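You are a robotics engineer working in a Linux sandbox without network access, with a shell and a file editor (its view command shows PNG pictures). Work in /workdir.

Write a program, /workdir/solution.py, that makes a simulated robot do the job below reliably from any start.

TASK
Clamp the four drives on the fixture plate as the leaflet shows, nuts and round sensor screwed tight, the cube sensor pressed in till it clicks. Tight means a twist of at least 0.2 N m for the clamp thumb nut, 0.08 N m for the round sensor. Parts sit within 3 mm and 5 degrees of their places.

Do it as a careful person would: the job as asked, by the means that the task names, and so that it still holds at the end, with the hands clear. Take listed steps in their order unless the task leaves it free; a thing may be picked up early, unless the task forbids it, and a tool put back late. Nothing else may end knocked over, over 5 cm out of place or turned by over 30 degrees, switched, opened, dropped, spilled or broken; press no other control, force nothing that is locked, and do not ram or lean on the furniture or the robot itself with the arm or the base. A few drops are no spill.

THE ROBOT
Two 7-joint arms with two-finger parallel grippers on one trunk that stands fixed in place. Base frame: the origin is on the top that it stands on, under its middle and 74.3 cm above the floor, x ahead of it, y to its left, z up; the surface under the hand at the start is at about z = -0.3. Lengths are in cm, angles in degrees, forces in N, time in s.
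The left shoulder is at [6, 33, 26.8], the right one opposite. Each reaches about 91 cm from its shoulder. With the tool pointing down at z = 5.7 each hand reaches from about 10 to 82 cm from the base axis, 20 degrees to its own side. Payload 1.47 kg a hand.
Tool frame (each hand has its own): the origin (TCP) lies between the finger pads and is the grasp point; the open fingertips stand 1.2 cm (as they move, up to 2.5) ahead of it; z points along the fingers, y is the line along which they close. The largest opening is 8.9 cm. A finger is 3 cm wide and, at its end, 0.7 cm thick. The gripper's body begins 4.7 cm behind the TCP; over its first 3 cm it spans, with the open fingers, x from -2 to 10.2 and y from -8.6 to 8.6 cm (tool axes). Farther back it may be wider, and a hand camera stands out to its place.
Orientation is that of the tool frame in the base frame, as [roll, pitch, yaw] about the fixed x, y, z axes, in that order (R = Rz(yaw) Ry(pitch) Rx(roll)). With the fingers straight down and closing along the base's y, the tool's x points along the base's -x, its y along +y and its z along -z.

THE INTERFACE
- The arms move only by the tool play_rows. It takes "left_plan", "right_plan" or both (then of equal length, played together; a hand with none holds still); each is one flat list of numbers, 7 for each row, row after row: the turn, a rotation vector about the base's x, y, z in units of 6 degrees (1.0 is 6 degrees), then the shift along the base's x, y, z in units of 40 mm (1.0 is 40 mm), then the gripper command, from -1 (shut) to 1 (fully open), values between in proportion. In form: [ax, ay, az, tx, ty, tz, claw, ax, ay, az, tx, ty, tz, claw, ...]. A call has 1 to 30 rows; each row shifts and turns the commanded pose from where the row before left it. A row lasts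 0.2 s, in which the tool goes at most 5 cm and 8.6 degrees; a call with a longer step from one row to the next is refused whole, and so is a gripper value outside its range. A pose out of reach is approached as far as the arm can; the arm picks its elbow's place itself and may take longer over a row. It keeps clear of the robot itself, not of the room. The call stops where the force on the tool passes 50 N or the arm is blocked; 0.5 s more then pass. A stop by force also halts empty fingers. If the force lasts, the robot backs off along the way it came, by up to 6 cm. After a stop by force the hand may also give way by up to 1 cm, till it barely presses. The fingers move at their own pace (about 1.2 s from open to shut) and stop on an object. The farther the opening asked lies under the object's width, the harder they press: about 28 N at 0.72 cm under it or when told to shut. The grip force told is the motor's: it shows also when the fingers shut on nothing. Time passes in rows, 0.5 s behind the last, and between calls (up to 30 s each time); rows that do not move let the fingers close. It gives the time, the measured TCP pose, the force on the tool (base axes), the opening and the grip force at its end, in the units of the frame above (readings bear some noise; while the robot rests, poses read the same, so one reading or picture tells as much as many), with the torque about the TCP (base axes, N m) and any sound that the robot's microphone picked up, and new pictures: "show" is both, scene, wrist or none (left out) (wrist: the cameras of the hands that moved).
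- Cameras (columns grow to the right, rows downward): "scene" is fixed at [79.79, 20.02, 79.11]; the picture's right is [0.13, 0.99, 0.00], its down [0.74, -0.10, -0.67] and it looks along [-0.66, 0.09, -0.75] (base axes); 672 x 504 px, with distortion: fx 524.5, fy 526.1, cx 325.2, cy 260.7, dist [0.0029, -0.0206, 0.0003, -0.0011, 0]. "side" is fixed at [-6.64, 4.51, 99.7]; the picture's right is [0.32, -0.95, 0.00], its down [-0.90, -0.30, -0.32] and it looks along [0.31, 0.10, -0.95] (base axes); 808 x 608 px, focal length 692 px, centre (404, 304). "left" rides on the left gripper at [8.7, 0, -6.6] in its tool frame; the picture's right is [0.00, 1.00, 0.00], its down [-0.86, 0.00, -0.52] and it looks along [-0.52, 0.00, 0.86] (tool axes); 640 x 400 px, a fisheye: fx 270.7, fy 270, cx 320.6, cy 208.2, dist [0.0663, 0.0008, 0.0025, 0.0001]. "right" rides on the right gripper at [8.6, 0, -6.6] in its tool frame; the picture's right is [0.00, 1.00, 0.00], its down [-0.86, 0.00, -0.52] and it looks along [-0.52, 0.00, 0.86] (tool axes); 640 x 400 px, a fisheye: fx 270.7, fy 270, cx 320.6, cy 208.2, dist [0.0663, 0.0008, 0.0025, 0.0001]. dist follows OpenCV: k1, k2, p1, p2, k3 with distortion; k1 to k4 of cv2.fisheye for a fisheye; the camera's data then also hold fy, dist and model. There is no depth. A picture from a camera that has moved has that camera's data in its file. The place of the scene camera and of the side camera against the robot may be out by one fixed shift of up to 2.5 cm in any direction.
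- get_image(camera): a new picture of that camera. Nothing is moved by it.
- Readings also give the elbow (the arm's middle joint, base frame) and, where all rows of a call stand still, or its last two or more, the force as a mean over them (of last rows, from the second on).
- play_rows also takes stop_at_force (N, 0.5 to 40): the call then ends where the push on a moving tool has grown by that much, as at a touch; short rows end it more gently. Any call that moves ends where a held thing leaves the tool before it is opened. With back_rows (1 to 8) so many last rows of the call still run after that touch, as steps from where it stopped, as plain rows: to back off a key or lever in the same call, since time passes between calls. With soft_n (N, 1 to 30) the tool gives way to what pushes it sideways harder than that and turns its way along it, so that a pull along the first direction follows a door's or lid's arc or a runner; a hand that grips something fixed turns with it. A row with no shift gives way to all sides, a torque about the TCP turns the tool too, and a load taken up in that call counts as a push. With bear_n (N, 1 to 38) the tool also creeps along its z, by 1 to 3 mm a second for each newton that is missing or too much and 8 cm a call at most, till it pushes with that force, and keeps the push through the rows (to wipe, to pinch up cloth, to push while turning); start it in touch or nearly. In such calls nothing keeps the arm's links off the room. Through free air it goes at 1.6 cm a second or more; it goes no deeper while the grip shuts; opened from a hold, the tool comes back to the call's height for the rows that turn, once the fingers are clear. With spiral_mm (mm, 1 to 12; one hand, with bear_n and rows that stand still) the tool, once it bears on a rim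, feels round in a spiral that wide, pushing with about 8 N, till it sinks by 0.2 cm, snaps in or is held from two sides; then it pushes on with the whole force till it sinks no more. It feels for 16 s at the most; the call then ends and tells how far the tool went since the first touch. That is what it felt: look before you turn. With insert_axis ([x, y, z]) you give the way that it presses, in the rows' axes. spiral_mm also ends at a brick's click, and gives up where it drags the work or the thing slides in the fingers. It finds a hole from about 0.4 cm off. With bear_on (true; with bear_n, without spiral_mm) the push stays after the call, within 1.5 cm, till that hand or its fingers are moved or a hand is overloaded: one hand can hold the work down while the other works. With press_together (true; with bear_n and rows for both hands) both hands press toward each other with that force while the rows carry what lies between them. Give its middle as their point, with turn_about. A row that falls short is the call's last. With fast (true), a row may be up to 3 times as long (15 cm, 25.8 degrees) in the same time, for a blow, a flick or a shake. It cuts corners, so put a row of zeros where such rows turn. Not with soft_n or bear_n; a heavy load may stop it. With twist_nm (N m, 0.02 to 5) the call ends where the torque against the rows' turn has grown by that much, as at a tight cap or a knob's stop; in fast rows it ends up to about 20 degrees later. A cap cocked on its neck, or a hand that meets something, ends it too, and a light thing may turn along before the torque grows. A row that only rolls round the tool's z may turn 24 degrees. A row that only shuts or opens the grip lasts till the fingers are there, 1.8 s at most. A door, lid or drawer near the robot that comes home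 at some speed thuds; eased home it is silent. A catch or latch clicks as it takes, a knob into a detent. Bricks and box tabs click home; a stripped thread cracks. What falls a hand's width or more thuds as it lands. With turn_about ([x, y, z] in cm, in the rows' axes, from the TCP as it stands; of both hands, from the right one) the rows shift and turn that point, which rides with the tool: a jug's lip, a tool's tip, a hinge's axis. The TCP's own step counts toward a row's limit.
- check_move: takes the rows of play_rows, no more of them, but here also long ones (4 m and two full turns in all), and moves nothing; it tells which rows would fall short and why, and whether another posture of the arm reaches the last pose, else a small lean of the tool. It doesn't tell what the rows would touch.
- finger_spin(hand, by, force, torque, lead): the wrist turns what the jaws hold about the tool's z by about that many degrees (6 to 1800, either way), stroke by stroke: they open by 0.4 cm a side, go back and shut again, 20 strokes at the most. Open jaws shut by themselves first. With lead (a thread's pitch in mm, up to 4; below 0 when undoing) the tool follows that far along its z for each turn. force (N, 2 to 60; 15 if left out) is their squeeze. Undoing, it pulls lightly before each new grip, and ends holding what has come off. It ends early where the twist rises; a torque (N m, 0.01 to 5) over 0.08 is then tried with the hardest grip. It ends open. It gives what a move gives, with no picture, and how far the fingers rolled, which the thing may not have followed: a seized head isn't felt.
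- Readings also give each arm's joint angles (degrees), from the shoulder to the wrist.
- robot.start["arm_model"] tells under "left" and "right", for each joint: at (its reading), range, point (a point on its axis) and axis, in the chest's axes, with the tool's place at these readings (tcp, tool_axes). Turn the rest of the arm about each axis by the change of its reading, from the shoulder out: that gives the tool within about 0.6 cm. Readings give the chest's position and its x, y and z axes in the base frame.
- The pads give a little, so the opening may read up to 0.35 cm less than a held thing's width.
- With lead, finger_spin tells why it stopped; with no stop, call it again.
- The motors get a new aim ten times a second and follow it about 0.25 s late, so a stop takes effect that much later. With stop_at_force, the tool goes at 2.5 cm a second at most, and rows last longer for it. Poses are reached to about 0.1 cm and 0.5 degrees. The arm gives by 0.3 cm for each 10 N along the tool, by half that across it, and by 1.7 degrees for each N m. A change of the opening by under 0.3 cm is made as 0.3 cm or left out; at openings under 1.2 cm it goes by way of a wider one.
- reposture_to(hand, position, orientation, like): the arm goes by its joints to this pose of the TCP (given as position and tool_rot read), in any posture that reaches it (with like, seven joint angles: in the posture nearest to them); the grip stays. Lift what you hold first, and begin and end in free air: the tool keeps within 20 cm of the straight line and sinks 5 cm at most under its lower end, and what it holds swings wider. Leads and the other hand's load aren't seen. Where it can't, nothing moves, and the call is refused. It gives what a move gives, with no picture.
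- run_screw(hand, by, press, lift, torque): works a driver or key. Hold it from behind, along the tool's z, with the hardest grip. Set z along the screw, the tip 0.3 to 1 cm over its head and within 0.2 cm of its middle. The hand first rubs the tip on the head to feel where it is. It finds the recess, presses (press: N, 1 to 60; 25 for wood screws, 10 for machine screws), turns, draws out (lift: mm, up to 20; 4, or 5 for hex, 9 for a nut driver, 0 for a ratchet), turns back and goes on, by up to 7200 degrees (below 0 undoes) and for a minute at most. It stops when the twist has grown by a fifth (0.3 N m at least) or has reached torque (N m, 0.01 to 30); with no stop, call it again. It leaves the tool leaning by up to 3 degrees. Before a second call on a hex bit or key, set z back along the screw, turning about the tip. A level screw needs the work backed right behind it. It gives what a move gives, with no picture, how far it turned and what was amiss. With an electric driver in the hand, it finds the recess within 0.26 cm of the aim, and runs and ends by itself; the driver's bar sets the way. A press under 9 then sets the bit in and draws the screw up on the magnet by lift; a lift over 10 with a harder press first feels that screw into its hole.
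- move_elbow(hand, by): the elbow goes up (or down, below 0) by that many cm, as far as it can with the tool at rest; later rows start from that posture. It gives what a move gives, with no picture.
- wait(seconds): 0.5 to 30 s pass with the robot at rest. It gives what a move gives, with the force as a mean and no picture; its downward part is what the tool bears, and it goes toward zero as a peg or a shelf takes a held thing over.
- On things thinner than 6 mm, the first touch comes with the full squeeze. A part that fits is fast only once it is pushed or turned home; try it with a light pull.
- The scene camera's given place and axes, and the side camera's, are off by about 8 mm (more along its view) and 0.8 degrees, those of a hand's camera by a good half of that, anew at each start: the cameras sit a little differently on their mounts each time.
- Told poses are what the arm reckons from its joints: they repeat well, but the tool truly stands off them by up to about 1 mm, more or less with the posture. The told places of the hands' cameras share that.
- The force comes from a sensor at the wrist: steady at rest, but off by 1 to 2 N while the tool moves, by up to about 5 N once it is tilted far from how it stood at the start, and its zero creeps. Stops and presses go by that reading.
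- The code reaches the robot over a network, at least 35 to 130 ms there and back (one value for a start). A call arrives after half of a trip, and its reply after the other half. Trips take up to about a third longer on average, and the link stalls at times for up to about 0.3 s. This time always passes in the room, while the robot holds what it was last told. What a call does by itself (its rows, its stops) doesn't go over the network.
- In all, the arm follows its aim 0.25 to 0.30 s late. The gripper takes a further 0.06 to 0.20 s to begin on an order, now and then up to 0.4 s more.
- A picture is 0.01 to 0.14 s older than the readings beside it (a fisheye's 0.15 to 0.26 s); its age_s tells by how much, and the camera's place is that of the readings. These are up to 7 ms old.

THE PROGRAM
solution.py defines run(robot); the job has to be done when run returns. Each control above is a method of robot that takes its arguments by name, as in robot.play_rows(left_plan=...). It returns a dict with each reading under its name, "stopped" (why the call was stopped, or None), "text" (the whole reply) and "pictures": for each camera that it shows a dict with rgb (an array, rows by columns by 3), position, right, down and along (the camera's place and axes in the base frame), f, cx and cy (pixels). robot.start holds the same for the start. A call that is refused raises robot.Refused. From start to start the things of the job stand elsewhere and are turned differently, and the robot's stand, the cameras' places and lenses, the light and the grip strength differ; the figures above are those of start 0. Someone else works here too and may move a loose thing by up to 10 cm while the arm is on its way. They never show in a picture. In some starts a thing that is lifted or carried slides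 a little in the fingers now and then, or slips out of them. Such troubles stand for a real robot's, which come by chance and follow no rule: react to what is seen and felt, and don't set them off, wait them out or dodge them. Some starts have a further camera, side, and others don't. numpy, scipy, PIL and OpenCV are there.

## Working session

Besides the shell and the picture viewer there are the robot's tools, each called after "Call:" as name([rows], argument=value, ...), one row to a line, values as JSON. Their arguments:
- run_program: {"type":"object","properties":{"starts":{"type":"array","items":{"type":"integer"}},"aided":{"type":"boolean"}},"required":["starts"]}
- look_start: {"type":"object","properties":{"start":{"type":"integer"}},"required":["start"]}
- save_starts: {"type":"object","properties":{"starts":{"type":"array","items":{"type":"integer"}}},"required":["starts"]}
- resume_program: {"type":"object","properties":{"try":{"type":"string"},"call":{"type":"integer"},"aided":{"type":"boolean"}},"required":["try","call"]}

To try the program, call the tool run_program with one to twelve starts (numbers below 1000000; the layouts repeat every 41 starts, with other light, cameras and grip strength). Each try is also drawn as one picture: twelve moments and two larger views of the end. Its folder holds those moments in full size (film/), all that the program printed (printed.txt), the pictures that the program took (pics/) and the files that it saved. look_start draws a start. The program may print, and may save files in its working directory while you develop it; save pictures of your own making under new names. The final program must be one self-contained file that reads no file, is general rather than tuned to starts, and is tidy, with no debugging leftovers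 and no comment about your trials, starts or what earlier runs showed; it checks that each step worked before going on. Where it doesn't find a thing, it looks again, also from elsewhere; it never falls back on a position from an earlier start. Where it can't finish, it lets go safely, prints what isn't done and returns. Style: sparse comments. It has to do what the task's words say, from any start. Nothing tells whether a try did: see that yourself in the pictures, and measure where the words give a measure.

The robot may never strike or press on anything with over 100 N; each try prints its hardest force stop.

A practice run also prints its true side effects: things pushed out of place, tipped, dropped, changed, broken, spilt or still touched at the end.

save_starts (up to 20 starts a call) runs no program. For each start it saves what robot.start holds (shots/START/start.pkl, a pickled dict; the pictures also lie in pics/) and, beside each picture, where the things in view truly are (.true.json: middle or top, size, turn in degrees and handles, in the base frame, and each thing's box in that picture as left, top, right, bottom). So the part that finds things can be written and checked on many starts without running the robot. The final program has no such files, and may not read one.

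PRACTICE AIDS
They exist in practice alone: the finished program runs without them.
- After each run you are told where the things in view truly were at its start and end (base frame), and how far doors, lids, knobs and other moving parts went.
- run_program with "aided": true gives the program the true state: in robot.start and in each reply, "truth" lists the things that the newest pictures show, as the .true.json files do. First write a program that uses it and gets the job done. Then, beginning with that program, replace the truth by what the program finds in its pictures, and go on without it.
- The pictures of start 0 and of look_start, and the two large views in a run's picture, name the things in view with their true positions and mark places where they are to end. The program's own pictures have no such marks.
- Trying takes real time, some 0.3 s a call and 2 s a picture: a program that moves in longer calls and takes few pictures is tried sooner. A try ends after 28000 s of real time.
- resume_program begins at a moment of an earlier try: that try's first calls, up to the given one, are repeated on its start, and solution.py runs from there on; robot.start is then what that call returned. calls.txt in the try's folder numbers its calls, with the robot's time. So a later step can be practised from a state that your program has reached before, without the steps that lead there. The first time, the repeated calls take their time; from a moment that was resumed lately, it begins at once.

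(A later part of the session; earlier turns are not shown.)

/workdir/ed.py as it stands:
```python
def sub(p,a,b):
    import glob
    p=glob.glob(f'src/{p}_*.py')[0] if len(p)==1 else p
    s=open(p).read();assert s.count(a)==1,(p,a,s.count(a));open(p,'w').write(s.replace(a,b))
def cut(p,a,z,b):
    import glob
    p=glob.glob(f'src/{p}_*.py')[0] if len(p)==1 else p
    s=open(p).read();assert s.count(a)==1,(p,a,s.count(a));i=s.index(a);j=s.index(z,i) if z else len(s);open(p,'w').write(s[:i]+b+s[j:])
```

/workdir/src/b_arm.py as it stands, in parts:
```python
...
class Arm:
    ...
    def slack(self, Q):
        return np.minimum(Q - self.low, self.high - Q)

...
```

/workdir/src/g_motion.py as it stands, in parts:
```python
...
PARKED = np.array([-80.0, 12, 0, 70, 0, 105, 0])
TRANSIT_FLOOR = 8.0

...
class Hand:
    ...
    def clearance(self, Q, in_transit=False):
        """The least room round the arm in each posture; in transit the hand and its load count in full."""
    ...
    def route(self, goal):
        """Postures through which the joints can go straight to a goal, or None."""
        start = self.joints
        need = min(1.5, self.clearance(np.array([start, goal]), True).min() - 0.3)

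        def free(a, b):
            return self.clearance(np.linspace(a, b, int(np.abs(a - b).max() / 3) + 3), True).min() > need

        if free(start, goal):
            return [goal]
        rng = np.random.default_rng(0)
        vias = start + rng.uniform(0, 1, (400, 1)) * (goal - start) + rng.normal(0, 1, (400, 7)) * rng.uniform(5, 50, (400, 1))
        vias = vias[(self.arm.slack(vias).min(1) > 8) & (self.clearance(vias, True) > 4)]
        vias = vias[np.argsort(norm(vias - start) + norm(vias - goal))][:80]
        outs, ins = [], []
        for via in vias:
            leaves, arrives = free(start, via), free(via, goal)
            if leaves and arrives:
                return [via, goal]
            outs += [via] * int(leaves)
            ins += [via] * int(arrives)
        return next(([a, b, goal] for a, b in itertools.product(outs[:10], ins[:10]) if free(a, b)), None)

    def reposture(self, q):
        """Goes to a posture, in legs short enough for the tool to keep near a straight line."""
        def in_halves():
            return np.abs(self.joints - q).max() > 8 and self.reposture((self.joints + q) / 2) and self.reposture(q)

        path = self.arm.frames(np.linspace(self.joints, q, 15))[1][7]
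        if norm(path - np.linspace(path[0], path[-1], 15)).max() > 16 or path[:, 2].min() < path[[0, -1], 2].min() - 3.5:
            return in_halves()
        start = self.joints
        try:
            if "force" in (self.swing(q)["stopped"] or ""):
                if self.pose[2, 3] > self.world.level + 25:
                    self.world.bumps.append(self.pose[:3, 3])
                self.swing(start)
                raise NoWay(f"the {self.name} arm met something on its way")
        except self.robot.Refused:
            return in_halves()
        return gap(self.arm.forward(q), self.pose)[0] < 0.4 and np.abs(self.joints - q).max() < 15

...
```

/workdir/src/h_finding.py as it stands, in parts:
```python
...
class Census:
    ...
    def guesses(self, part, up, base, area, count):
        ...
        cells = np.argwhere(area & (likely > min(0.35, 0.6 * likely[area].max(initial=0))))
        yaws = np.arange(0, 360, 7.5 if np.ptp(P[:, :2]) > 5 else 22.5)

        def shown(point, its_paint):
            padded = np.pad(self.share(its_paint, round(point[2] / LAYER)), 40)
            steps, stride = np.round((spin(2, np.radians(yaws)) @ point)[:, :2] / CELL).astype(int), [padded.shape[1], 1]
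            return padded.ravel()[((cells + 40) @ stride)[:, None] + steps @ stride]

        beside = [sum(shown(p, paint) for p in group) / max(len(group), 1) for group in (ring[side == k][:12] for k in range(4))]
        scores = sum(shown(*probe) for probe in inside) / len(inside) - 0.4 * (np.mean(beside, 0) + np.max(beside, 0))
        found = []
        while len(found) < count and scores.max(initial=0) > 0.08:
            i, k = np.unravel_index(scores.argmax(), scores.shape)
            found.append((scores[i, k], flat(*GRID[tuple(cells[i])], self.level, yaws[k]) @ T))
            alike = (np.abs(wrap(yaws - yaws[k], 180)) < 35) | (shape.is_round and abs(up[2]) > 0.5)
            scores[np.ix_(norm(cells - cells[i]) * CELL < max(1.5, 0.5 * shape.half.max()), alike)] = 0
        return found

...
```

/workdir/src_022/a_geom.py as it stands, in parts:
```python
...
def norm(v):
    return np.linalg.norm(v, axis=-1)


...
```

Call:
run_program(starts=[3,4,6,14,10,13,15,16,19,20], aided=true)

```text
start 3: the program ran to its end; ended at 430 s after 204 calls; force stops 0; side effects: none; picture: runs/023_start3/film.png
truly, at the start (base frame, cm): fixture plate middle [29.5, 17.2, 5.3], turned -97.0 degrees; comb block middle [41.4, 32.8, 1.2], turned 148.0 degrees; comb block middle [48.9, 19.1, 1.2], turned -111.0 degrees; red test drive middle [24.7, 34.1, 3.8], turned -87.0 degrees; yellow test drive middle [24.4, 39.3, 3.8], turned -87.0 degrees; blue test drive middle [24.9, 31.5, 3.8], turned -87.0 degrees; green test drive middle [24.6, 36.7, 3.8], turned -87.0 degrees; spacer sleeve middle [36.4, 1.3, 3.9], turned -97.0 degrees; spacer sleeve middle [35.7, -4.3, 3.9], turned -97.0 degrees; clamp bar middle [41.2, 13.8, 0.5], turned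 -109.0 degrees; clamp thumb nut middle [18.1, 19.6, 0.6], turned -178.0 degrees; clamp thumb nut middle [27.5, -7.2, 0.6], turned -154.0 degrees; round sensor middle [16.5, -0.3, 0.5], turned 121.0 degrees; cube sensor middle [24.1, 2.3, 1.1], turned 8.0 degrees; drive fixture leaflet middle [61.7, 13.4, 12.9], turned -97.0 degrees; drive holder middle [24.7, 35.4, 0.9], turned -87.0 degrees
truly, at the end (base frame, cm): fixture plate middle [29.6, 17.2, 5.3], turned -96.0 degrees; comb block middle [41.4, 32.8, 1.2], turned 148.0 degrees; comb block middle [50.5, 17.8, 0.7], turned -94.0 degrees; red test drive middle [24.7, 34.1, 3.8], turned -87.0 degrees; yellow test drive middle [24.4, 39.3, 3.8], turned -87.0 degrees; blue test drive middle [24.9, 31.5, 3.8], turned -87.0 degrees; green test drive middle [24.6, 36.7, 3.8], turned -87.0 degrees; spacer sleeve middle [36.4, 1.3, 3.9], turned -97.0 degrees; spacer sleeve middle [35.7, -4.3, 3.9], turned -97.0 degrees; clamp bar middle [41.2, 13.8, 0.5], turned -109.0 degrees; clamp thumb nut middle [18.1, 19.6, 0.6], turned -178.0 degrees; clamp thumb nut middle [27.5, -7.2, 0.6], turned -154.0 degrees; round sensor middle [23.6, 10.4, 3.6], turned -158.0 degrees; cube sensor middle [24.1, 2.3, 1.1], turned 8.0 degrees
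Trying again: the first comb slipped out of the fingers.
Trying again: no hand can get at the first comb.
Trying again: no hand can get at the first comb.
Trying again: no hand can get at the first comb.
Trying again: no hand can get at the first comb.
Trying again: no hand can get at the first comb.
Trying again: no hand can get at the first comb.
Stopping: no hand can get at the first comb.
Not done: first comb, second comb, red drive, yellow drive, blue drive, green drive, first sleeve, second sleeve, clamp bar, first thumb nut, second thumb nut, cube sensor.

start 4: the program crashed; ended at 161 s after 85 calls; force stops 0; side effects: none; picture: runs/023_start4/film.png
truly, at the start (base frame, cm): fixture plate middle [31.9, 10.5, 5.6], turned -96.0 degrees; comb block middle [50.4, 5.9, 1.5], turned -103.0 degrees; comb block middle [46.6, -11.8, 1.5], turned 82.0 degrees; red test drive middle [32.2, 27.9, 4.1], turned -101.0 degrees; yellow test drive middle [33.1, 33.1, 4.1], turned -101.0 degrees; blue test drive middle [31.7, 25.4, 4.1], turned -101.0 degrees; green test drive middle [32.6, 30.5, 4.1], turned -101.0 degrees; spacer sleeve middle [39.1, -5.4, 4.2], turned -93.0 degrees; spacer sleeve middle [38.8, -11.0, 4.2], turned -93.0 degrees; clamp bar middle [45.0, 7.6, 0.8], turned -102.0 degrees; clamp thumb nut middle [45.7, 25.2, 0.9], turned -123.0 degrees; clamp thumb nut middle [13.1, 4.8, 0.9], turned -94.0 degrees; round sensor middle [49.1, 19.6, 0.8], turned -14.0 degrees; cube sensor middle [14.1, 12.2, 0.8], turned -19.0 degrees; drive holder middle [32.4, 29.2, 1.2], turned -101.0 degrees; peg board middle [32.8, -7.9, 1.1], turned -93.0 degrees
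truly, at the end (base frame, cm): fixture plate middle [31.9, 10.5, 5.6], turned -96.0 degrees; comb block middle [50.4, 5.9, 1.5], turned -103.0 degrees; comb block middle [46.6, -11.8, 1.5], turned 82.0 degrees; red test drive middle [32.2, 27.9, 4.1], turned -101.0 degrees; yellow test drive middle [33.1, 33.1, 4.1], turned -101.0 degrees; blue test drive middle [31.7, 25.4, 4.1], turned -101.0 degrees; green test drive middle [32.6, 30.5, 4.1], turned -101.0 degrees; spacer sleeve middle [39.1, -5.4, 4.2], turned -93.0 degrees; spacer sleeve middle [38.8, -11.0, 4.2], turned -93.0 degrees; clamp bar middle [45.0, 7.6, 0.8], turned -102.0 degrees; clamp thumb nut middle [45.7, 25.2, 0.9], turned -123.0 degrees; clamp thumb nut middle [13.1, 4.8, 0.9], turned -94.0 degrees; round sensor middle [21.8, 10.4, 0.8], turned -90.0 degrees; cube sensor middle [14.1, 12.2, 0.8], turned -19.0 degrees
<frozen runpy>", line 203, in _run_module_as_main
  File "<frozen runpy>", line 88, in _run_code
  File "solution.py", line 2141, in run
    try: _run(robot)
         ~~~~^^^^^^^
  File "solution.py", line 2051, in run
    job.do(step)
    ~~~~~~^^^^^^
  File "solution.py", line 2112, in g
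    r=f(*a,**k);DEV['dt']=_time.process_time()-t
  File "solution.py", line 2025, in do
    self.advance(step)
    ~~~~~~~~~~~~^^^^^^
  File "solution.py", line 1988, in advance
    self.seat(hand, grasp, step, self.bring(hand, seat, step.base, step.entry, step.sweep))
                                 ~~~~~~~~~~^^^^^^^^^^^^^^^^^^^^^^^^^^^^^^^^^^^^^^^^^^^^^^^
  File "solution.py", line 1846, in bring
    self.scout.locate(self.plate)
    ~~~~~~~~~~~~~~~~~^^^^^^^^^^^^
  File "solution.py", line 2112, in g
    r=f(*a,**k);DEV['dt']=_time.process_time()-t
  File "solution.py", line 1746, in locate
    if len(views) > 1 and self.review(part, views, near, list(hunches)):
                          ~~~~~~~~~~~^^^^^^^^^^^^^^^^^^^^^^^^^^^^^^^^^^
  File "solution.py", line 1732, in review
    found = census.find(part, LOOKS[part.kind][2], FLOORS, None if near is None else part.last_seen)
  File "solution.py", line 2112, in g
    r=f(*a,**k);DEV['dt']=_time.process_time()-t
  File "solution.py", line 1259, in find
    guesses += self.guesses(part, up, base, free, 2 if base else 5)
               ~~~~~~~~~~~~^^^^^^^^^^^^^^^^^^^^^^^^^^^^^^^^^^^^^^^^
  File "solution.py", line 1232, in guesses
    scores = sum(shown(*probe) for probe in inside) / len(inside) - 0.4 * (np.mean(beside, 0) + np.max(beside, 0))
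                                                                           ~~~~~~~^^^^^^^^^^^
    return _methods._mean(a, axis=axis, dtype=dtype,
           ~~~~~~~~~~~~~~^^^^^^^^^^^^^^^^^^^^^^^^^^^
                          out=out, **kwargs)
                          ^^^^^^^^^^^^^^^^^^
    arr = asanyarray(a)
ValueError: setting an array element with a sequence. The requested array has an inhomogeneous shape after 1 dimensions. The detected shape was (4,) + inhomogeneous part.

start 6: the program crashed; ended at 446 s after 207 calls; force stops 0; side effects: none; picture: runs/023_start6/film.png
truly, at the start (base frame, cm): fixture plate middle [23.4, 46.2, 5.5], turned -177.0 degrees; comb block middle [38.4, 64.2, 1.4], turned 79.0 degrees; comb block middle [44.7, 46.1, 1.4], turned -90.0 degrees; red test drive middle [18.5, 63.3, 4.0], turned -129.0 degrees; yellow test drive middle [21.8, 67.4, 4.0], turned -129.0 degrees; blue test drive middle [16.9, 61.3, 4.0], turned -129.0 degrees; green test drive middle [20.2, 65.3, 4.0], turned -129.0 degrees; spacer sleeve middle [43.0, 32.6, 4.1], turned -97.0 degrees; spacer sleeve middle [42.3, 27.0, 4.1], turned -97.0 degrees; clamp bar middle [38.5, 48.1, 0.7], turned -98.0 degrees; clamp thumb nut middle [22.8, 31.3, 0.8], turned -82.0 degrees; clamp thumb nut middle [22.7, 23.6, 0.8], turned -43.0 degrees; round sensor middle [35.9, 29.6, 1.3], turned -82.0 degrees; cube sensor middle [35.1, 21.9, 0.7], turned -126.0 degrees; memory strip middle [29.3, 10.2, 2.0], turned -3.0 degrees; memory strip middle [29.4, 12.6, 2.0], turned -3.0 degrees
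truly, at the end (base frame, cm): fixture plate middle [23.3, 46.3, 5.5], turned -177.0 degrees; comb block middle [38.4, 64.2, 1.4], turned 79.0 degrees; comb block middle [44.7, 46.1, 1.4], turned -90.0 degrees; red test drive middle [18.5, 63.3, 4.0], turned -129.0 degrees; yellow test drive middle [21.8, 67.4, 4.0], turned -129.0 degrees; blue test drive middle [16.9, 61.3, 4.0], turned -129.0 degrees; green test drive middle [20.2, 65.3, 4.0], turned -129.0 degrees; spacer sleeve middle [43.0, 32.6, 4.1], turned -97.0 degrees; spacer sleeve middle [42.3, 27.0, 4.1], turned -97.0 degrees; clamp bar middle [38.5, 48.1, 0.7], turned -98.0 degrees; clamp thumb nut middle [22.8, 31.3, 0.8], turned -82.0 degrees; clamp thumb nut middle [22.7, 23.6, 0.8], turned -43.0 degrees; round sensor middle [15.7, 51.1, 3.8], turned 119.0 degrees; cube sensor middle [35.1, 21.9, 0.7], turned -126.0 degrees; drive holder middle [19.3, 64.3, 1.1], turned -129.0 degrees
he round sensor did not stay as it was set down.
Trying again: no hand can get at the first comb.
Traceback (most recent call last):
  File "solution.py", line 2141, in run
    try: _run(robot)
         ~~~~^^^^^^^
  File "solution.py", line 2051, in run
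    job.do(step)
    ~~~~~~^^^^^^
  File "solution.py", line 2112, in g
    r=f(*a,**k);DEV['dt']=_time.process_time()-t
  File "solution.py", line 2019, in do
    self.scout.locate(part, step.hunches + [seat, shift(z=min(step.entry, 1.0)) @ seat])
    ~~~~~~~~~~~~~~~~~^^^^^^^^^^^^^^^^^^^^^^^^^^^^^^^^^^^^^^^^^^^^^^^^^^^^^^^^^^^^^^^^^^^
  File "solution.py", line 2112, in g
    r=f(*a,**k);DEV['dt']=_time.process_time()-t
  File "solution.py", line 1748, in locate
    if any(hand.load for hand in self.hands) or not self.review(part, self.tour(), None, list(hunches)):
                                                    ~~~~~~~~~~~^^^^^^^^^^^^^^^^^^^^^^^^^^^^^^^^^^^^^^^^
  File "solution.py", line 1732, in review
    found = census.find(part, LOOKS[part.kind][2], FLOORS, None if near is None else part.last_seen)
  File "solution.py", line 2112, in g
    r=f(*a,**k);DEV['dt']=_time.process_time()-t
  File "solution.py", line 1259, in find
    guesses += self.guesses(part, up, base, free, 2 if base else 5)
               ~~~~~~~~~~~~^^^^^^^^^^^^^^^^^^^^^^^^^^^^^^^^^^^^^^^^
  File "solution.py", line 1232, in guesses
    scores = sum(shown(*probe) for probe in inside) / len(inside) - 0.4 * (np.mean(beside, 0) + np.max(beside, 0))
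                                                                           ~~~~~~~^^^^^^^^^^^
ValueError: setting an array element with a sequence. The requested array has an inhomogeneous shape after 1 dimensions. The detected shape was (4,) + inhomogeneous part.

start 14: the program ran to its end; ended at 694 s after 382 calls; force stops 0; side effects: none; picture: runs/023_start14/film.png
truly, at the start (base frame, cm): fixture plate middle [20.3, 17.3, 5.6], turned 172.0 degrees; comb block middle [43.6, 21.9, 1.5], turned -115.0 degrees; comb block middle [42.0, 3.8, 1.5], turned 78.0 degrees; red test drive middle [27.0, 31.0, 4.1], turned -105.0 degrees; yellow test drive middle [28.3, 36.0, 4.1], turned -105.0 degrees; blue test drive middle [26.3, 28.5, 4.1], turned -105.0 degrees; green test drive middle [27.7, 33.5, 4.1], turned -105.0 degrees; spacer sleeve middle [32.3, -1.1, 4.2], turned -95.0 degrees; spacer sleeve middle [31.9, -6.7, 4.2], turned -95.0 degrees; clamp bar middle [36.9, 18.8, 0.8], turned -97.0 degrees; clamp thumb nut middle [13.8, -7.8, 0.9], turned -132.0 degrees; clamp thumb nut middle [26.3, -10.2, 0.9], turned -138.0 degrees; round sensor middle [33.8, 5.1, 0.8], turned 124.0 degrees; cube sensor middle [14.4, 6.3, 0.8], turned -150.0 degrees; drive fixture leaflet middle [57.1, 11.9, 13.2], turned -95.0 degrees; peg board middle [25.9, -3.4, 1.1], turned -95.0 degrees
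truly, at the end (base frame, cm): fixture plate middle [22.4, 17.2, 5.6], turned 170.0 degrees; comb block middle [43.6, 21.9, 1.5], turned -115.0 degrees; comb block middle [42.1, 4.0, 1.5], turned 79.0 degrees; red test drive middle [27.0, 31.0, 4.1], turned -105.0 degrees; yellow test drive middle [28.3, 36.0, 4.1], turned -105.0 degrees; blue test drive middle [26.3, 28.5, 4.1], turned -105.0 degrees; green test drive middle [27.7, 33.5, 4.1], turned -105.0 degrees; spacer sleeve middle [32.3, -1.1, 4.2], turned -95.0 degrees; spacer sleeve middle [31.9, -6.7, 4.2], turned -95.0 degrees; clamp bar middle [36.9, 18.8, 0.8], turned -97.0 degrees; clamp thumb nut middle [13.8, -7.8, 0.9], turned -132.0 degrees; clamp thumb nut middle [26.3, -10.2, 0.9], turned -138.0 degrees; round sensor middle [40.9, -13.4, 1.5], turned -138.0 degrees; cube sensor middle [14.4, 6.3, 0.8], turned -150.0 degrees
Trying again: the fingers did not close on the round sensor.
Trying again: something is in the way of the round sensor.
Trying again: something is in the way of the round sensor.
Trying again: something is in the way of the round sensor.
Trying again: the fixture plate is no longer where it was.
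Trying again: the fixture plate is no longer where it was.
Trying again: the round sensor is no longer where it was.
Stopping: the round sensor is no longer where it was.
Not done: round sensor, first comb, second comb, red drive, yellow drive, blue drive, green drive, first sleeve, second sleeve, clamp bar, first thumb nut, second thumb nut, cube sensor.

start 10: the program ran to its end; ended at 278 s after 201 calls; force stops 0; side effects: none; picture: runs/023_start10/film.png
truly, at the start (base frame, cm): fixture plate middle [29.3, 11.4, 5.5], turned -92.0 degrees; comb block middle [41.6, 26.9, 1.4], turned -158.0 degrees; comb block middle [46.6, 1.0, 1.4], turned -74.0 degrees; red test drive middle [28.4, 27.7, 4.0], turned -88.0 degrees; yellow test drive middle [28.2, 32.9, 4.0], turned -88.0 degrees; blue test drive middle [28.5, 25.1, 4.0], turned -88.0 degrees; green test drive middle [28.3, 30.3, 4.0], turned -88.0 degrees; spacer sleeve middle [37.2, -3.8, 4.1], turned -92.0 degrees; spacer sleeve middle [37.0, -9.4, 4.1], turned -92.0 degrees; clamp bar middle [40.1, 9.4, 0.7], turned -92.0 degrees; clamp thumb nut middle [12.5, -2.5, 0.8], turned 111.0 degrees; clamp thumb nut middle [47.1, -9.6, 0.8], turned -26.0 degrees; round sensor middle [18.2, -16.6, 0.7], turned 119.0 degrees; cube sensor middle [25.7, -5.7, 1.3], turned -1.0 degrees; drive fixture leaflet middle [61.6, 10.0, 13.1], turned -92.0 degrees; peg board middle [30.9, -6.4, 1.0], turned -92.0 degrees
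truly, at the end (base frame, cm): fixture plate middle [29.3, 11.4, 5.5], turned -92.0 degrees; comb block middle [41.6, 26.9, 1.4], turned -158.0 degrees; comb block middle [46.6, 1.0, 1.4], turned -74.0 degrees; red test drive middle [28.4, 27.7, 4.0], turned -88.0 degrees; yellow test drive middle [28.2, 32.9, 4.0], turned -88.0 degrees; blue test drive middle [28.5, 25.1, 4.0], turned -88.0 degrees; green test drive middle [28.3, 30.3, 4.0], turned -88.0 degrees; spacer sleeve middle [37.2, -3.8, 4.1], turned -92.0 degrees; spacer sleeve middle [37.0, -9.4, 4.1], turned -92.0 degrees; clamp bar middle [40.1, 9.4, 0.7], turned -92.0 degrees; clamp thumb nut middle [12.5, -2.5, 0.8], turned 111.0 degrees; clamp thumb nut middle [47.1, -9.6, 0.8], turned -26.0 degrees; round sensor middle [18.2, -16.6, 0.7], turned 119.0 degrees; cube sensor middle [25.7, -5.7, 1.3], turned -1.0 degrees
Trying again: the right arm finds no way to [ 17. -17.  17.].
Trying again: the right arm finds no way to [ 17. -17.  17.].
Trying again: the right arm finds no way to [ 17. -17.  17.].
Trying again: the right arm finds no way to [ 17. -17.  17.].
Trying again: the right arm finds no way to [ 17. -17.  17.].
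Trying again: the right arm finds no way to [ 17. -17.  17.].
Trying again: the right arm finds no way to [ 17. -17.  17.].
Stopping: the right arm finds no way to [ 17. -17.  17.].
Not done: round sensor, first comb, second comb, red drive, yellow drive, blue drive, green drive, first sleeve, second sleeve, clamp bar, first thumb nut, second thumb nut, cube sensor.

start 13: the program crashed; ended at 21 s after 17 calls; force stops 0; side effects: none; picture: runs/023_start13/film.png
truly, at the start (base frame, cm): fixture plate middle [25.4, 15.7, 5.1], turned 167.0 degrees; comb block middle [46.2, 34.3, 1.0], turned -79.0 degrees; comb block middle [43.4, 6.4, 1.0], turned 88.0 degrees; red test drive middle [27.9, 34.7, 3.6], turned -96.0 degrees; yellow test drive middle [28.5, 39.9, 3.6], turned -96.0 degrees; blue test drive middle [27.6, 32.1, 3.6], turned -96.0 degrees; green test drive middle [28.2, 37.3, 3.6], turned -96.0 degrees; spacer sleeve middle [36.8, 3.3, 3.8], turned -94.0 degrees; spacer sleeve middle [36.4, -2.3, 3.8], turned -94.0 degrees; clamp bar middle [39.3, 17.0, 0.4], turned -90.0 degrees; clamp thumb nut middle [3.2, 10.7, 0.5], turned -25.0 degrees; clamp thumb nut middle [44.1, -5.1, 0.5], turned -39.0 degrees; round sensor middle [39.8, 35.8, 0.4], turned 39.0 degrees; cube sensor middle [16.7, -0.6, 0.3], turned 80.0 degrees; drive holder middle [28.0, 36.0, 0.7], turned -96.0 degrees; peg board middle [30.4, 0.9, 0.6], turned -94.0 degrees
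truly, at the end (base frame, cm): fixture plate middle [25.4, 15.7, 5.1], turned 167.0 degrees; comb block middle [46.2, 34.3, 1.0], turned -79.0 degrees; comb block middle [43.4, 6.4, 1.0], turned 88.0 degrees; red test drive middle [27.9, 34.7, 3.6], turned -96.0 degrees; yellow test drive middle [28.5, 39.9, 3.6], turned -96.0 degrees; blue test drive middle [27.6, 32.1, 3.6], turned -96.0 degrees; green test drive middle [28.2, 37.3, 3.6], turned -96.0 degrees; spacer sleeve middle [36.8, 3.3, 3.8], turned -94.0 degrees; spacer sleeve middle [36.4, -2.3, 3.8], turned -94.0 degrees; clamp bar middle [39.3, 17.0, 0.4], turned -90.0 degrees; clamp thumb nut middle [3.2, 10.7, 0.5], turned -25.0 degrees; clamp thumb nut middle [44.1, -5.1, 0.5], turned -39.0 degrees; round sensor middle [39.8, 35.8, 0.4], turned 39.0 degrees; cube sensor middle [16.7, -0.6, 0.3], turned 80.0 degrees; peg board middle [30.4, 0.9, 0.6], turned -94.0 degrees; memory strip middle [29.5, -11.5, 1.7], turned -4.0 degrees
Traceback (most recent call last):
  File "solution.py", line 2141, in run
    try: _run(robot)
         ~~~~^^^^^^^
  File "solution.py", line 2049, in run
    job.scout.survey()
    ~~~~~~~~~~~~~~~~^^
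  File "solution.py", line 2112, in g
    r=f(*a,**k);DEV['dt']=_time.process_time()-t
  File "solution.py", line 1691, in survey
    census.find(part, LOOKS[part.kind][2], FLOORS)
    ~~~~~~~~~~~^^^^^^^^^^^^^^^^^^^^^^^^^^^^^^^^^^^
  File "solution.py", line 2112, in g
    r=f(*a,**k);DEV['dt']=_time.process_time()-t
  File "solution.py", line 1259, in find
    guesses += self.guesses(part, up, base, free, 2 if base else 5)
               ~~~~~~~~~~~~^^^^^^^^^^^^^^^^^^^^^^^^^^^^^^^^^^^^^^^^
  File "solution.py", line 1232, in guesses
    scores = sum(shown(*probe) for probe in inside) / len(inside) - 0.4 * (np.mean(beside, 0) + np.max(beside, 0))
                                                                           ~~~~~~~^^^^^^^^^^^
ValueError: setting an array element with a sequence. The requested array has an inhomogeneous shape after 1 dimensions. The detected shape was (4,) + inhomogeneous part.

start 15: the program crashed; ended at 175 s after 88 calls; force stops 0; side effects: none; picture: runs/023_start15/film.png
truly, at the start (base frame, cm): fixture plate middle [17.4, 13.5, 5.2], turned 114.0 degrees; comb block middle [46.5, 22.6, 1.1], turned -103.0 degrees; comb block middle [46.5, 5.0, 1.1], turned 90.0 degrees; red test drive middle [29.2, 31.2, 3.7], turned -89.0 degrees; yellow test drive middle [29.2, 36.4, 3.7], turned -89.0 degrees; blue test drive middle [29.3, 28.6, 3.7], turned -89.0 degrees; green test drive middle [29.2, 33.8, 3.7], turned -89.0 degrees; spacer sleeve middle [25.8, -2.6, 3.8], turned -93.0 degrees; spacer sleeve middle [25.6, -8.2, 3.8], turned -93.0 degrees; clamp bar middle [40.1, 21.1, 0.4], turned 95.0 degrees; clamp thumb nut middle [34.5, -9.6, 0.5], turned -87.0 degrees; clamp thumb nut middle [30.8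, 9.8, 0.5], turned -41.0 degrees; round sensor middle [37.1, 1.6, 0.4], turned 167.0 degrees; cube sensor middle [9.4, -8.7, 0.7], turned -171.0 degrees; peg board middle [19.5, -5.1, 0.7], turned -93.0 degrees; memory strip middle [31.0, -17.0, 1.7], turned 2.0 degrees
truly, at the end (base frame, cm): fixture plate middle [17.4, 13.5, 5.2], turned 114.0 degrees; comb block middle [46.5, 22.6, 1.1], turned -103.0 degrees; comb block middle [46.5, 5.0, 1.1], turned 90.0 degrees; red test drive middle [29.2, 31.2, 3.7], turned -89.0 degrees; yellow test drive middle [29.2, 36.4, 3.7], turned -89.0 degrees; blue test drive middle [29.3, 28.6, 3.7], turned -89.0 degrees; green test drive middle [29.2, 33.8, 3.7], turned -89.0 degrees; spacer sleeve middle [25.8, -2.6, 3.8], turned -93.0 degrees; spacer sleeve middle [25.6, -8.2, 3.8], turned -93.0 degrees; clamp bar middle [40.1, 21.1, 0.4], turned 95.0 degrees; clamp thumb nut middle [34.5, -9.6, 0.5], turned -87.0 degrees; clamp thumb nut middle [30.8, 9.8, 0.5], turned -41.0 degrees; round sensor middle [37.1, 1.6, 0.4], turned 167.0 degrees; cube sensor middle [9.4, -8.7, 0.7], turned -171.0 degrees
Trying again: the round sensor is no longer where it was.
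Traceback (most recent call last):
  File "solution.py", line 2141, in run
    try: _run(robot)
         ~~~~^^^^^^^
  File "solution.py", line 2051, in run
    job.do(step)
    ~~~~~~^^^^^^
  File "solution.py", line 2112, in g
    r=f(*a,**k);DEV['dt']=_time.process_time()-t
  File "solution.py", line 2019, in do
    self.scout.locate(part, step.hunches + [seat, shift(z=min(step.entry, 1.0)) @ seat])
    ~~~~~~~~~~~~~~~~~^^^^^^^^^^^^^^^^^^^^^^^^^^^^^^^^^^^^^^^^^^^^^^^^^^^^^^^^^^^^^^^^^^^
  File "solution.py", line 2112, in g
    r=f(*a,**k);DEV['dt']=_time.process_time()-t
  File "solution.py", line 1748, in locate
    if any(hand.load for hand in self.hands) or not self.review(part, self.tour(), None, list(hunches)):
                                                    ~~~~~~~~~~~^^^^^^^^^^^^^^^^^^^^^^^^^^^^^^^^^^^^^^^^
  File "solution.py", line 1732, in review
    found = census.find(part, LOOKS[part.kind][2], FLOORS, None if near is None else part.last_seen)
  File "solution.py", line 2112, in g
    r=f(*a,**k);DEV['dt']=_time.process_time()-t
  File "solution.py", line 1259, in find
    guesses += self.guesses(part, up, base, free, 2 if base else 5)
               ~~~~~~~~~~~~^^^^^^^^^^^^^^^^^^^^^^^^^^^^^^^^^^^^^^^^
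  File "solution.py", line 1232, in guesses
    scores = sum(shown(*probe) for probe in inside) / len(inside) - 0.4 * (np.mean(beside, 0) + np.max(beside, 0))
                                                                           ~~~~~~~^^^^^^^^^^^
ValueError: setting an array element with a sequence. The requested array has an inhomogeneous shape after 1 dimensions. The detected shape was (4,) + inhomogeneous part.

start 16: the program crashed; ended at 192 s after 106 calls; force stops 0; side effects: none; picture: runs/023_start16/film.png
truly, at the start (base frame, cm): fixture plate middle [28.1, 12.4, 4.7], turned -88.0 degrees; comb block middle [44.7, 27.3, 0.6], turned 97.0 degrees; comb block middle [44.9, 5.0, 0.6], turned 96.0 degrees; red test drive middle [28.3, 29.7, 3.2], turned -92.0 degrees; yellow test drive middle [28.5, 34.9, 3.2], turned -92.0 degrees; blue test drive middle [28.2, 27.1, 3.2], turned -92.0 degrees; green test drive middle [28.4, 32.3, 3.2], turned -92.0 degrees; spacer sleeve middle [38.2, -0.6, 3.4], turned -82.0 degrees; spacer sleeve middle [39.0, -6.2, 3.4], turned -82.0 degrees; clamp bar middle [39.7, 20.4, -0.1], turned -93.0 degrees; clamp thumb nut middle [12.8, 0.5, 0.1], turned -176.0 degrees; clamp thumb nut middle [43.4, -15.2, 0.1], turned -31.0 degrees; round sensor middle [18.5, -2.0, 0.0], turned 113.0 degrees; cube sensor middle [15.0, 12.8, -0.1], turned 100.0 degrees; drive fixture leaflet middle [59.0, 16.3, 12.4], turned -91.0 degrees; peg board middle [32.4, -4.3, 0.2], turned -82.0 degrees
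truly, at the end (base frame, cm): fixture plate middle [28.1, 12.4, 4.7], turned -88.0 degrees; comb block middle [44.7, 27.3, 0.6], turned 97.0 degrees; comb block middle [44.9, 5.0, 0.6], turned 96.0 degrees; red test drive middle [28.3, 29.7, 3.2], turned -92.0 degrees; yellow test drive middle [28.5, 34.9, 3.2], turned -92.0 degrees; blue test drive middle [28.2, 27.1, 3.2], turned -92.0 degrees; green test drive middle [28.4, 32.3, 3.2], turned -92.0 degrees; spacer sleeve middle [38.2, -0.6, 3.4], turned -82.0 degrees; spacer sleeve middle [39.0, -6.2, 3.4], turned -82.0 degrees; clamp bar middle [39.7, 20.4, -0.1], turned -93.0 degrees; clamp thumb nut middle [12.8, 0.5, 0.1], turned -176.0 degrees; clamp thumb nut middle [43.4, -15.2, 0.1], turned -31.0 degrees; round sensor middle [16.9, -6.6, 0.0], turned 125.0 degrees; cube sensor middle [15.0, 12.8, -0.1], turned 100.0 degrees
Trying again: the round sensor is no longer where it was.
Traceback (most recent call last):
  File "solution.py", line 2141, in run
    try: _run(robot)
         ~~~~^^^^^^^
  File "solution.py", line 2051, in run
    job.do(step)
    ~~~~~~^^^^^^
  File "solution.py", line 2112, in g
    r=f(*a,**k);DEV['dt']=_time.process_time()-t
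  File "solution.py", line 2019, in do
    self.scout.locate(part, step.hunches + [seat, shift(z=min(step.entry, 1.0)) @ seat])
    ~~~~~~~~~~~~~~~~~^^^^^^^^^^^^^^^^^^^^^^^^^^^^^^^^^^^^^^^^^^^^^^^^^^^^^^^^^^^^^^^^^^^
  File "solution.py", line 2112, in g
    r=f(*a,**k);DEV['dt']=_time.process_time()-t
  File "solution.py", line 1748, in locate
    if any(hand.load for hand in self.hands) or not self.review(part, self.tour(), None, list(hunches)):
                                                    ~~~~~~~~~~~^^^^^^^^^^^^^^^^^^^^^^^^^^^^^^^^^^^^^^^^
  File "solution.py", line 1732, in review
    found = census.find(part, LOOKS[part.kind][2], FLOORS, None if near is None else part.last_seen)
  File "solution.py", line 2112, in g
    r=f(*a,**k);DEV['dt']=_time.process_time()-t
  File "solution.py", line 1259, in find
    guesses += self.guesses(part, up, base, free, 2 if base else 5)
               ~~~~~~~~~~~~^^^^^^^^^^^^^^^^^^^^^^^^^^^^^^^^^^^^^^^^
  File "solution.py", line 1232, in guesses
    scores = sum(shown(*probe) for probe in inside) / len(inside) - 0.4 * (np.mean(beside, 0) + np.max(beside, 0))
                                                                           ~~~~~~~^^^^^^^^^^^
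ValueError: setting an array element with a sequence. The requested array has an inhomogeneous shape after 1 dimensions. The detected shape was (4,) + inhomogeneous part.

start 19: the program ran to its end; ended at 930 s after 521 calls; force stops 0; side effects: none; picture: runs/023_start19/film.png
truly, at the start (base frame, cm): fixture plate middle [26.3, 19.2, 4.8], turned -83.0 degrees; comb block middle [41.1, 37.1, 0.6], turned 108.0 degrees; comb block middle [43.7, 6.7, 0.6], turned 88.0 degrees; red test drive middle [25.3, 34.8, 3.2], turned -87.0 degrees; yellow test drive middle [25.0, 40.0, 3.2], turned -87.0 degrees; blue test drive middle [25.4, 32.2, 3.2], turned -87.0 degrees; green test drive middle [25.2, 37.4, 3.2], turned -87.0 degrees; spacer sleeve middle [36.9, 3.7, 3.4], turned -81.0 degrees; spacer sleeve middle [37.8, -1.8, 3.4], turned -81.0 degrees; clamp bar middle [36.9, 21.9, 0.0], turned -86.0 degrees; clamp thumb nut middle [10.6, 21.0, 0.1], turned 160.0 degrees; clamp thumb nut middle [27.7, -0.5, 0.7], turned 95.0 degrees; round sensor middle [43.0, 18.5, 0.0], turned 93.0 degrees; cube sensor middle [33.6, 2.1, 0.5], turned 27.0 degrees; peg board middle [31.3, 0.0, 0.2], turned -81.0 degrees; drive fixture leaflet middle [58.5, 22.9, 12.4], turned -83.0 degrees
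truly, at the end (base frame, cm): fixture plate middle [26.3, 19.1, 4.8], turned -83.0 degrees; comb block middle [41.1, 37.1, 0.6], turned 108.0 degrees; comb block middle [46.9, -4.8, 4.4], turned -105.0 degrees; red test drive middle [25.3, 34.8, 3.2], turned -87.0 degrees; yellow test drive middle [25.0, 40.0, 3.2], turned -87.0 degrees; blue test drive middle [25.4, 32.2, 3.2], turned -87.0 degrees; green test drive middle [25.2, 37.4, 3.2], turned -87.0 degrees; spacer sleeve middle [37.0, 3.7, 3.4], turned -81.0 degrees; spacer sleeve middle [37.8, -1.8, 3.4], turned -81.0 degrees; clamp bar middle [36.9, 21.9, 0.0], turned -86.0 degrees; clamp thumb nut middle [10.6, 21.0, 0.1], turned 160.0 degrees; clamp thumb nut middle [27.7, -0.5, 0.7], turned 95.0 degrees; round sensor middle [22.0, 11.2, 3.1], turned -134.0 degrees; cube sensor middle [33.6, 2.1, 0.5], turned 78.0 degrees
Trying again: the fingers do not get round the round sensor.
Trying again: the left arm cannot leave the work.
Trying again: the first comb is no longer where it was.
Trying again: no hand can get at the first comb.
Trying again: the first comb is no longer where it was.
Trying again: the first comb is no longer where it was.
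Trying again: the first comb is no longer where it was.
Trying again: the first comb is no longer where it was.
Trying again: the first comb does not go into its seat.
Stopping: the first comb does not go into its seat.
Not done: first comb, second comb, red drive, yellow drive, blue drive, green drive, first sleeve, second sleeve, clamp bar, first thumb nut, second thumb nut, cube sensor.

start 20: the program ran to its end; ended at 596 s after 411 calls; force stops 0; side effects: none; picture: runs/023_start20/film.png
truly, at the start (base frame, cm): fixture plate middle [29.8, 24.9, 5.3], turned -91.0 degrees; comb block middle [47.6, 25.8, 1.2], turned -111.0 degrees; comb block middle [47.1, 12.6, 1.2], turned -78.0 degrees; red test drive middle [25.9, 42.3, 3.8], turned -90.0 degrees; yellow test drive middle [25.9, 47.5, 3.8], turned -90.0 degrees; blue test drive middle [25.9, 39.7, 3.8], turned -90.0 degrees; green test drive middle [25.9, 44.9, 3.8], turned -90.0 degrees; spacer sleeve middle [37.3, 10.9, 3.9], turned -93.0 degrees; spacer sleeve middle [37.0, 5.3, 3.9], turned -93.0 degrees; clamp bar middle [10.7, 18.3, 0.5], turned 131.0 degrees; clamp thumb nut middle [17.7, 34.1, 0.6], turned 171.0 degrees; clamp thumb nut middle [28.9, 0.1, 0.6], turned -132.0 degrees; round sensor middle [26.8, 9.3, 1.2], turned -153.0 degrees; cube sensor middle [46.5, -0.6, 0.5], turned 36.0 degrees; peg board middle [30.9, 8.5, 0.8], turned -93.0 degrees; memory strip middle [31.7, -5.3, 1.8], turned -1.0 degrees
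truly, at the end (base frame, cm): fixture plate middle [29.8, 24.9, 5.3], turned -91.0 degrees; comb block middle [47.6, 25.8, 1.2], turned -111.0 degrees; comb block middle [47.1, 12.6, 1.2], turned -78.0 degrees; red test drive middle [25.9, 42.3, 3.8], turned -90.0 degrees; yellow test drive middle [25.9, 47.5, 3.8], turned -90.0 degrees; blue test drive middle [25.9, 39.7, 3.8], turned -90.0 degrees; green test drive middle [25.9, 44.9, 3.8], turned -90.0 degrees; spacer sleeve middle [37.3, 10.9, 3.9], turned -93.0 degrees; spacer sleeve middle [37.0, 5.3, 3.9], turned -93.0 degrees; clamp bar middle [10.7, 18.3, 0.5], turned 131.0 degrees; clamp thumb nut middle [17.7, 34.1, 0.6], turned 171.0 degrees; clamp thumb nut middle [28.9, 0.1, 0.6], turned -132.0 degrees; round sensor middle [42.4, 40.3, 1.2], turned 53.0 degrees; cube sensor middle [46.5, -0.6, 0.5], turned 36.0 degrees
Trying again: the fixture plate is not to be seen.
Trying again: the fixture plate is not to be seen.
Trying again: the fixture plate is not to be seen.
Trying again: the fixture plate is not to be seen.
Trying again: the fixture plate is not to be seen.
Trying again: the fixture plate is not to be seen.
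Trying again: the fixture plate is not to be seen.
Stopping: the fixture plate is not to be seen.
Not done: round sensor, first comb, second comb, red drive, yellow drive, blue drive, green drive, first sleeve, second sleeve, clamp bar, first thumb nut, second thumb nut, cube sensor.
```

```bash
cd /workdir && head -30 runs/023_start13/log.txt | cut -c1-200; for s in 3 4 6 14 10 15 16 19 20; do echo "== $s: $(sed '/^SURVEY/q' runs/023_start$s/log.txt | grep TROUBLE | cut -c1-50 | sort | uniq -c | tr '\n' ';')"; done; grep -h CHECK runs/023_start10/log.txt | cut -c1-250 | sort | uniq -c | head
```

```text
   #1 1.9 l repost  p[14.28,80.92,41.41] r[-173.2,-1.0,180.0] F[-0.2,0.0,0.1] T[0.01,-0.02,0.0] w8.88/0.0 q[-76,12,-5,70,1,105,99] d5 
   #2 3.3 r repost  p[32.94,-10.84,27.79] r[179.9,-11.9,-170.0] F[-0.8,-0.4,-0.3] T[0.04,-0.1,0.0] w8.88/0.2 q[57,-17,-19,124,0,83,-150] d1 
   #5 6.7 r repost  p[28.3,-10.34,27.59] r[-179.8,-13.9,109.9] F[-0.2,-0.1,0.3] T[0.01,-0.03,0.0] w8.88/0.0 q[11,-38,20,141,27,75,-90] d1 
   #8 11.3 r repost  p[37.04,-8.01,28.74] r[-180.0,-5.1,0.2] F[-0.2,-0.4,-0.2] T[0.07,-0.03,0.0] w8.88/0.1 q[19,-20,18,127,3,68,36] d0 
   #11 15.2 r repost  p[30.26,18.62,26.34] r[180.0,-8.1,-60.0] F[0.1,-0.3,0.0] T[0.05,0.01,0.0] w8.88/0.0 q[75,24,-10,80,-2,82,126] d1 
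   #14 18.1 r repost  p[28.05,12.26,21.89] r[177.6,-16.7,-89.1] F[0.0,-0.4,0.2] T[0.06,0.02,-0.01] w8.88/0.2 q[102,26,-45,90,11,86,145] d2 
   #15 19.8 r repost  p[25.37,7.89,25.64] r[-179.8,-14.1,-120.0] F[0.0,-0.4,-0.3] T[0.05,0.0,-0.01] w8.88/0.0 q[132,31,-84,100,27,92,162] d0 
TROUBLE the right arm cannot leave the work
TROUBLE the right arm cannot leave the work
TROUBLE the right arm cannot leave the work
TROUBLE the right arm cannot leave the work
TROUBLE the right arm cannot leave the work
TROUBLE the right arm cannot leave the work
  find fixture plate True ([0.87, 0.57, 0.56], [0.55, 0.57, 0.1, 0.11, 0.14, 0.14, 0.13, 0.13, 0.11, 0.11]) s0.57 3s
  find rack False ([0.22, 0.2, 0.19], [0.01, 0.01, 0.01, 0.01, 0.01, 0.02, 0.0]) s0.02 2s
  find board True ([0.87, 0.55, 0.52], [0.76, 0.41, 0.07, 0.2, 0.21, 0.02, 0.03]) s0.72 2s
  find clamp bar False ([0.88, 0.48, 0.44], [0.35, 0.09, 0.09, 0.06]) s0.34 1s
TROUBLE the right arm cannot leave the work
Traceback (most recent call last):
  File "solution.py", line 2141, in run
    try: _run(robot)
         ~~~~^^^^^^^
  File "solution.py", line 2049, in run
    job.scout.survey()
    ~~~~~~~~~~~~~~~~^^
  File "solution.py", line 2112, in g
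    r=f(*a,**k);DEV['dt']=_time.process_time()-t
  File "solution.py", line 1691, in survey
    census.find(part, LOOKS[part.kind][2], FLOORS)
    ~~~~~~~~~~~^^^^^^^^^^^^^^^^^^^^^^^^^^^^^^^^^^^
== 3:       6 TROUBLE the right arm cannot leave the work;
== 4:       6 TROUBLE the right arm cannot leave the work;
== 6:      10 TROUBLE the right arm cannot leave the work;
== 14:       6 TROUBLE the right arm cannot leave the work;
== 10:       6 TROUBLE the right arm cannot leave the work;
== 15:       6 TROUBLE the right arm cannot leave the work;
== 16:       6 TROUBLE the right arm cannot leave the work;
== 19:       6 TROUBLE the right arm cannot leave the work;
== 20:       6 TROUBLE the right arm cannot leave the work;
      1    CHECK ["right hand would fall short: row 1 (row 1: the arm would meet the robot's body; short by 5.2 cm and 0.0 degrees; no clear posture reaches the last pose from here; it does with the tool turned by [-12.0, -5.0, -7.0] degrees about the base a
      1    CHECK ["right hand would fall short: row 1 (row 1: the arm would meet the robot's body; short by 5.5 cm and 0.0 degrees; no clear posture reaches the last pose from here; it does with the tool turned by [-12.0, -5.0, -7.0] degrees about the base a
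      5    CHECK ["right hand would fall short: row 1 (row 1: the arm would meet the robot's body; short by 8.1 cm and 0.0 degrees; no clear posture reaches the last pose from here; it does with the tool turned by [-12.0, -5.0, -7.0] degrees about the base a
      1    CHECK ["right hand would fall short: row 1 (row 1: the arm would meet the robot's body; short by 9.2 cm and 0.0 degrees; no clear posture reaches the last pose from here; it does with the tool turned by [-12.0, -5.0, -7.0] degrees about the base a
      1    CHECK ["right hand would fall short: row 1 (row 1: the arm would meet the robot's body; short by 9.3 cm and 0.0 degrees; no clear posture reaches the last pose from here; it does with the tool turned by [-12.0, -5.0, -7.0] degrees about the base a
```

```bash
cd /workdir && python3 - <<'EOF'
from ed import *
cut('g','        rng = np.random.default_rng(0)\n        vias','    def reposture','''        rng = np.random.default_rng(len(self.shunned))
        along, tuck, scatter = rng.uniform(0, 1, (3, 1500, 1))
        vias = start + along * (goal - start)
        vias[:, 1:6] += np.maximum(1.5 * tuck - 0.5, 0) * (TUCKED - vias[:, 1:6])
        vias += rng.normal(0, 1, vias.shape) * (3 + 50 * scatter ** 2)
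        vias = vias[(self.arm.slack(vias).min(1) > 8) & (self.clearance(vias, True) > 3.5)]
        vias = vias[np.argsort(norm(vias - start) + norm(vias - goal))]
        trees = [[start]], [[goal]]
        for via in np.r_[vias[:40], vias[40::3]]:
            links = []
            for tree in trees:
                nearest = tree[:1] + sorted(tree[1:], key=lambda path: norm(path[-1] - via) + 20 * len(path))[:2]
                link = [path + [via] for path in itertools.islice((p for p in nearest if free(p[-1], via)), 1)]
                tree += link
                links += link
            if len(links) == 2:
                return links[0][1:] + links[1][-2::-1]
        return None

''')
sub('g','TRANSIT_FLOOR = 8.0','TUCKED = np.array([-40.0, 0, 100, 0, 100])\nTRANSIT_FLOOR = 8.0')
sub('h','''        beside = [sum(shown(p, paint) for p in group) / max(len(group), 1) for group in (ring[side == k][:12] for k in range(4))]
''','''        beside = [np.mean([shown(p, paint) for p in ring[side == k][:12]], 0) for k in set(side)]
''')
EOF
grep -B1 CHECK runs/023_start10/log.txt | grep repost | cut -c1-200 | sed 's/F\[.*q/q/'; grep PLAN runs/023_start10/log.txt | head -3; grep -h "CHECK.*short" runs/023_start*/log.txt | wc -l; grep -c "CHECK.*short" runs/023_start*/log.txt; cat t33.py
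```

```text
   #22 54.0 r repost  p[17.09,-17.05,16.86] r[180.0,28.9,-158.4] q[35,-51,32,162,-170,-41,34] d2 
   #42 86.0 r repost  p[17.14,-16.97,16.87] r[-179.8,28.3,-159.5] q[28,-53,34,162,-165,-43,27] d3 
   #63 119.2 r repost  p[17.09,-17.02,16.86] r[180.0,27.9,-159.0] q[30,-53,33,162,-165,-43,26] d4 
   #67 128.4 r repost  p[17.1,-16.98,16.91] r[-179.7,28.0,-159.0] q[58,-40,25,161,168,-42,67] d1 
   #89 163.5 r repost  p[17.13,-16.99,16.85] r[179.8,27.7,-159.3] q[29,-52,33,162,-165,-42,26] d4 
   #109 195.7 r repost  p[17.12,-17.02,16.89] r[-179.8,28.2,-158.7] q[30,-53,33,162,-165,-42,26] d4 
   #129 227.2 r repost  p[17.12,-17.05,16.88] r[-179.9,28.3,-158.6] q[30,-53,33,162,-166,-42,26] d4 
   #133 236.4 r repost  p[17.07,-16.99,16.84] r[-179.9,28.6,-158.6] q[58,-41,26,162,169,-42,67] d1 
   #155 271.0 r repost  p[17.12,-17.06,16.83] r[179.7,28.5,-158.4] q[37,-50,31,162,-172,-41,36] d1 
PLAN round sensor sweep 45 ('right', 'cost 1.5', 'open 3.06', 'bench', array([ 16.8 , -14.4 ,  -0.19])) 1s
PLAN round sensor sweep 45 ('right', 'cost 1.5', 'open 3.06', 'bench', array([ 16.8 , -14.4 ,  -0.19])) 1s
PLAN round sensor sweep 45 ('right', 'cost 1.5', 'open 3.06', 'bench', array([ 16.8 , -14.4 ,  -0.19])) 1s
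9
runs/023_start10/log.txt:9
runs/023_start13/log.txt:0
runs/023_start14/log.txt:0
runs/023_start15/log.txt:0
runs/023_start16/log.txt:0
runs/023_start19/log.txt:0
runs/023_start20/log.txt:0
runs/023_start3/log.txt:0
runs/023_start4/log.txt:0
runs/023_start6/log.txt:0
from dv import *
import re
R=dict(Rb.start);W=World();H={h[0]:Hand(Rb,h,R,W) for h in HANDS};H['l'].other=H['r'];H['r'].other=H['l']
def feat(h,q,w):
    arm=H[h].arm;C,r,link=arm.spheres(q);C=C[0];o=link>=2
    d=[(body_distance(apply(inv(T),C),half,rd)-r)[o] for T,half,rd in ROBOT_BODIES]
    mast=np.min(d[:4],0);foot=np.min(d[4:],0)
    own=(norm(C[link>=4][:,None]-C[link<=1])-r[link>=4][:,None]-r[link<=1]).min(1)
    P=apply(arm.forward(q),np.concatenate(hand_points((round(min(w,8.9),1),))))
    return mast.min(),link[o][mast.argmin()],foot.min(),link[o][foot.argmin()],own.min(),link[link>=4][own.argmin()],W.berth_distance(P).min(),np.min([body_distance(apply(inv(T),P),half,rd) for T,half,rd in ROBOT_BODIES[:3]])
ok=[]
for f in sys.argv[1:]:
    q={};T={}
    for l in open(f+'/log.txt'):
        m=re.match(r'   #(\d+) \S+ (\w) (\w+) .*?p(\[.*?\]) r(\[.*?\]).* w(\S+)/(\S+) (q\[.*?\])?',l)
        if not m: continue
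        n,h=int(m[1]),m[2];Tn=pose(eval(m[4]),Rotation.from_euler('xyz',eval(m[5]),degrees=True).as_matrix())
        if m[8]: q[h]=np.array(eval(m[8][1:]),float)
        elif h in q:
            for s in np.linspace(.1,1,10): q[h]=H[h].arm.follow(q[h],blend(T[h],Tn,s))[0][0]
        T[h]=Tn
        if h not in q: continue
        x=feat(h,q[h],float(m[6]))
        if 'out of reach' in l: print(f[5:],n,h,m[4],q[h].round().astype(int),'mast %.1f/%d foot %.1f/%d own %.1f/%d berth %.1f hm %.1f'%x,re.search(r'row \d+: (.*?);',l)[1][-28:])
        elif min(x[0],x[2],x[4],x[6],x[7])<2.6: ok.append((x,f[5:],n,m[4],q[h].round()))
for k in (0,2,4,6,7):
    print(k,[(round(float(o[0][k]),1),int(o[0][min(k+1,7)]),o[1][4:],o[2]) for o in sorted(ok,key=lambda o:o[0][k])[:40:6]])
```

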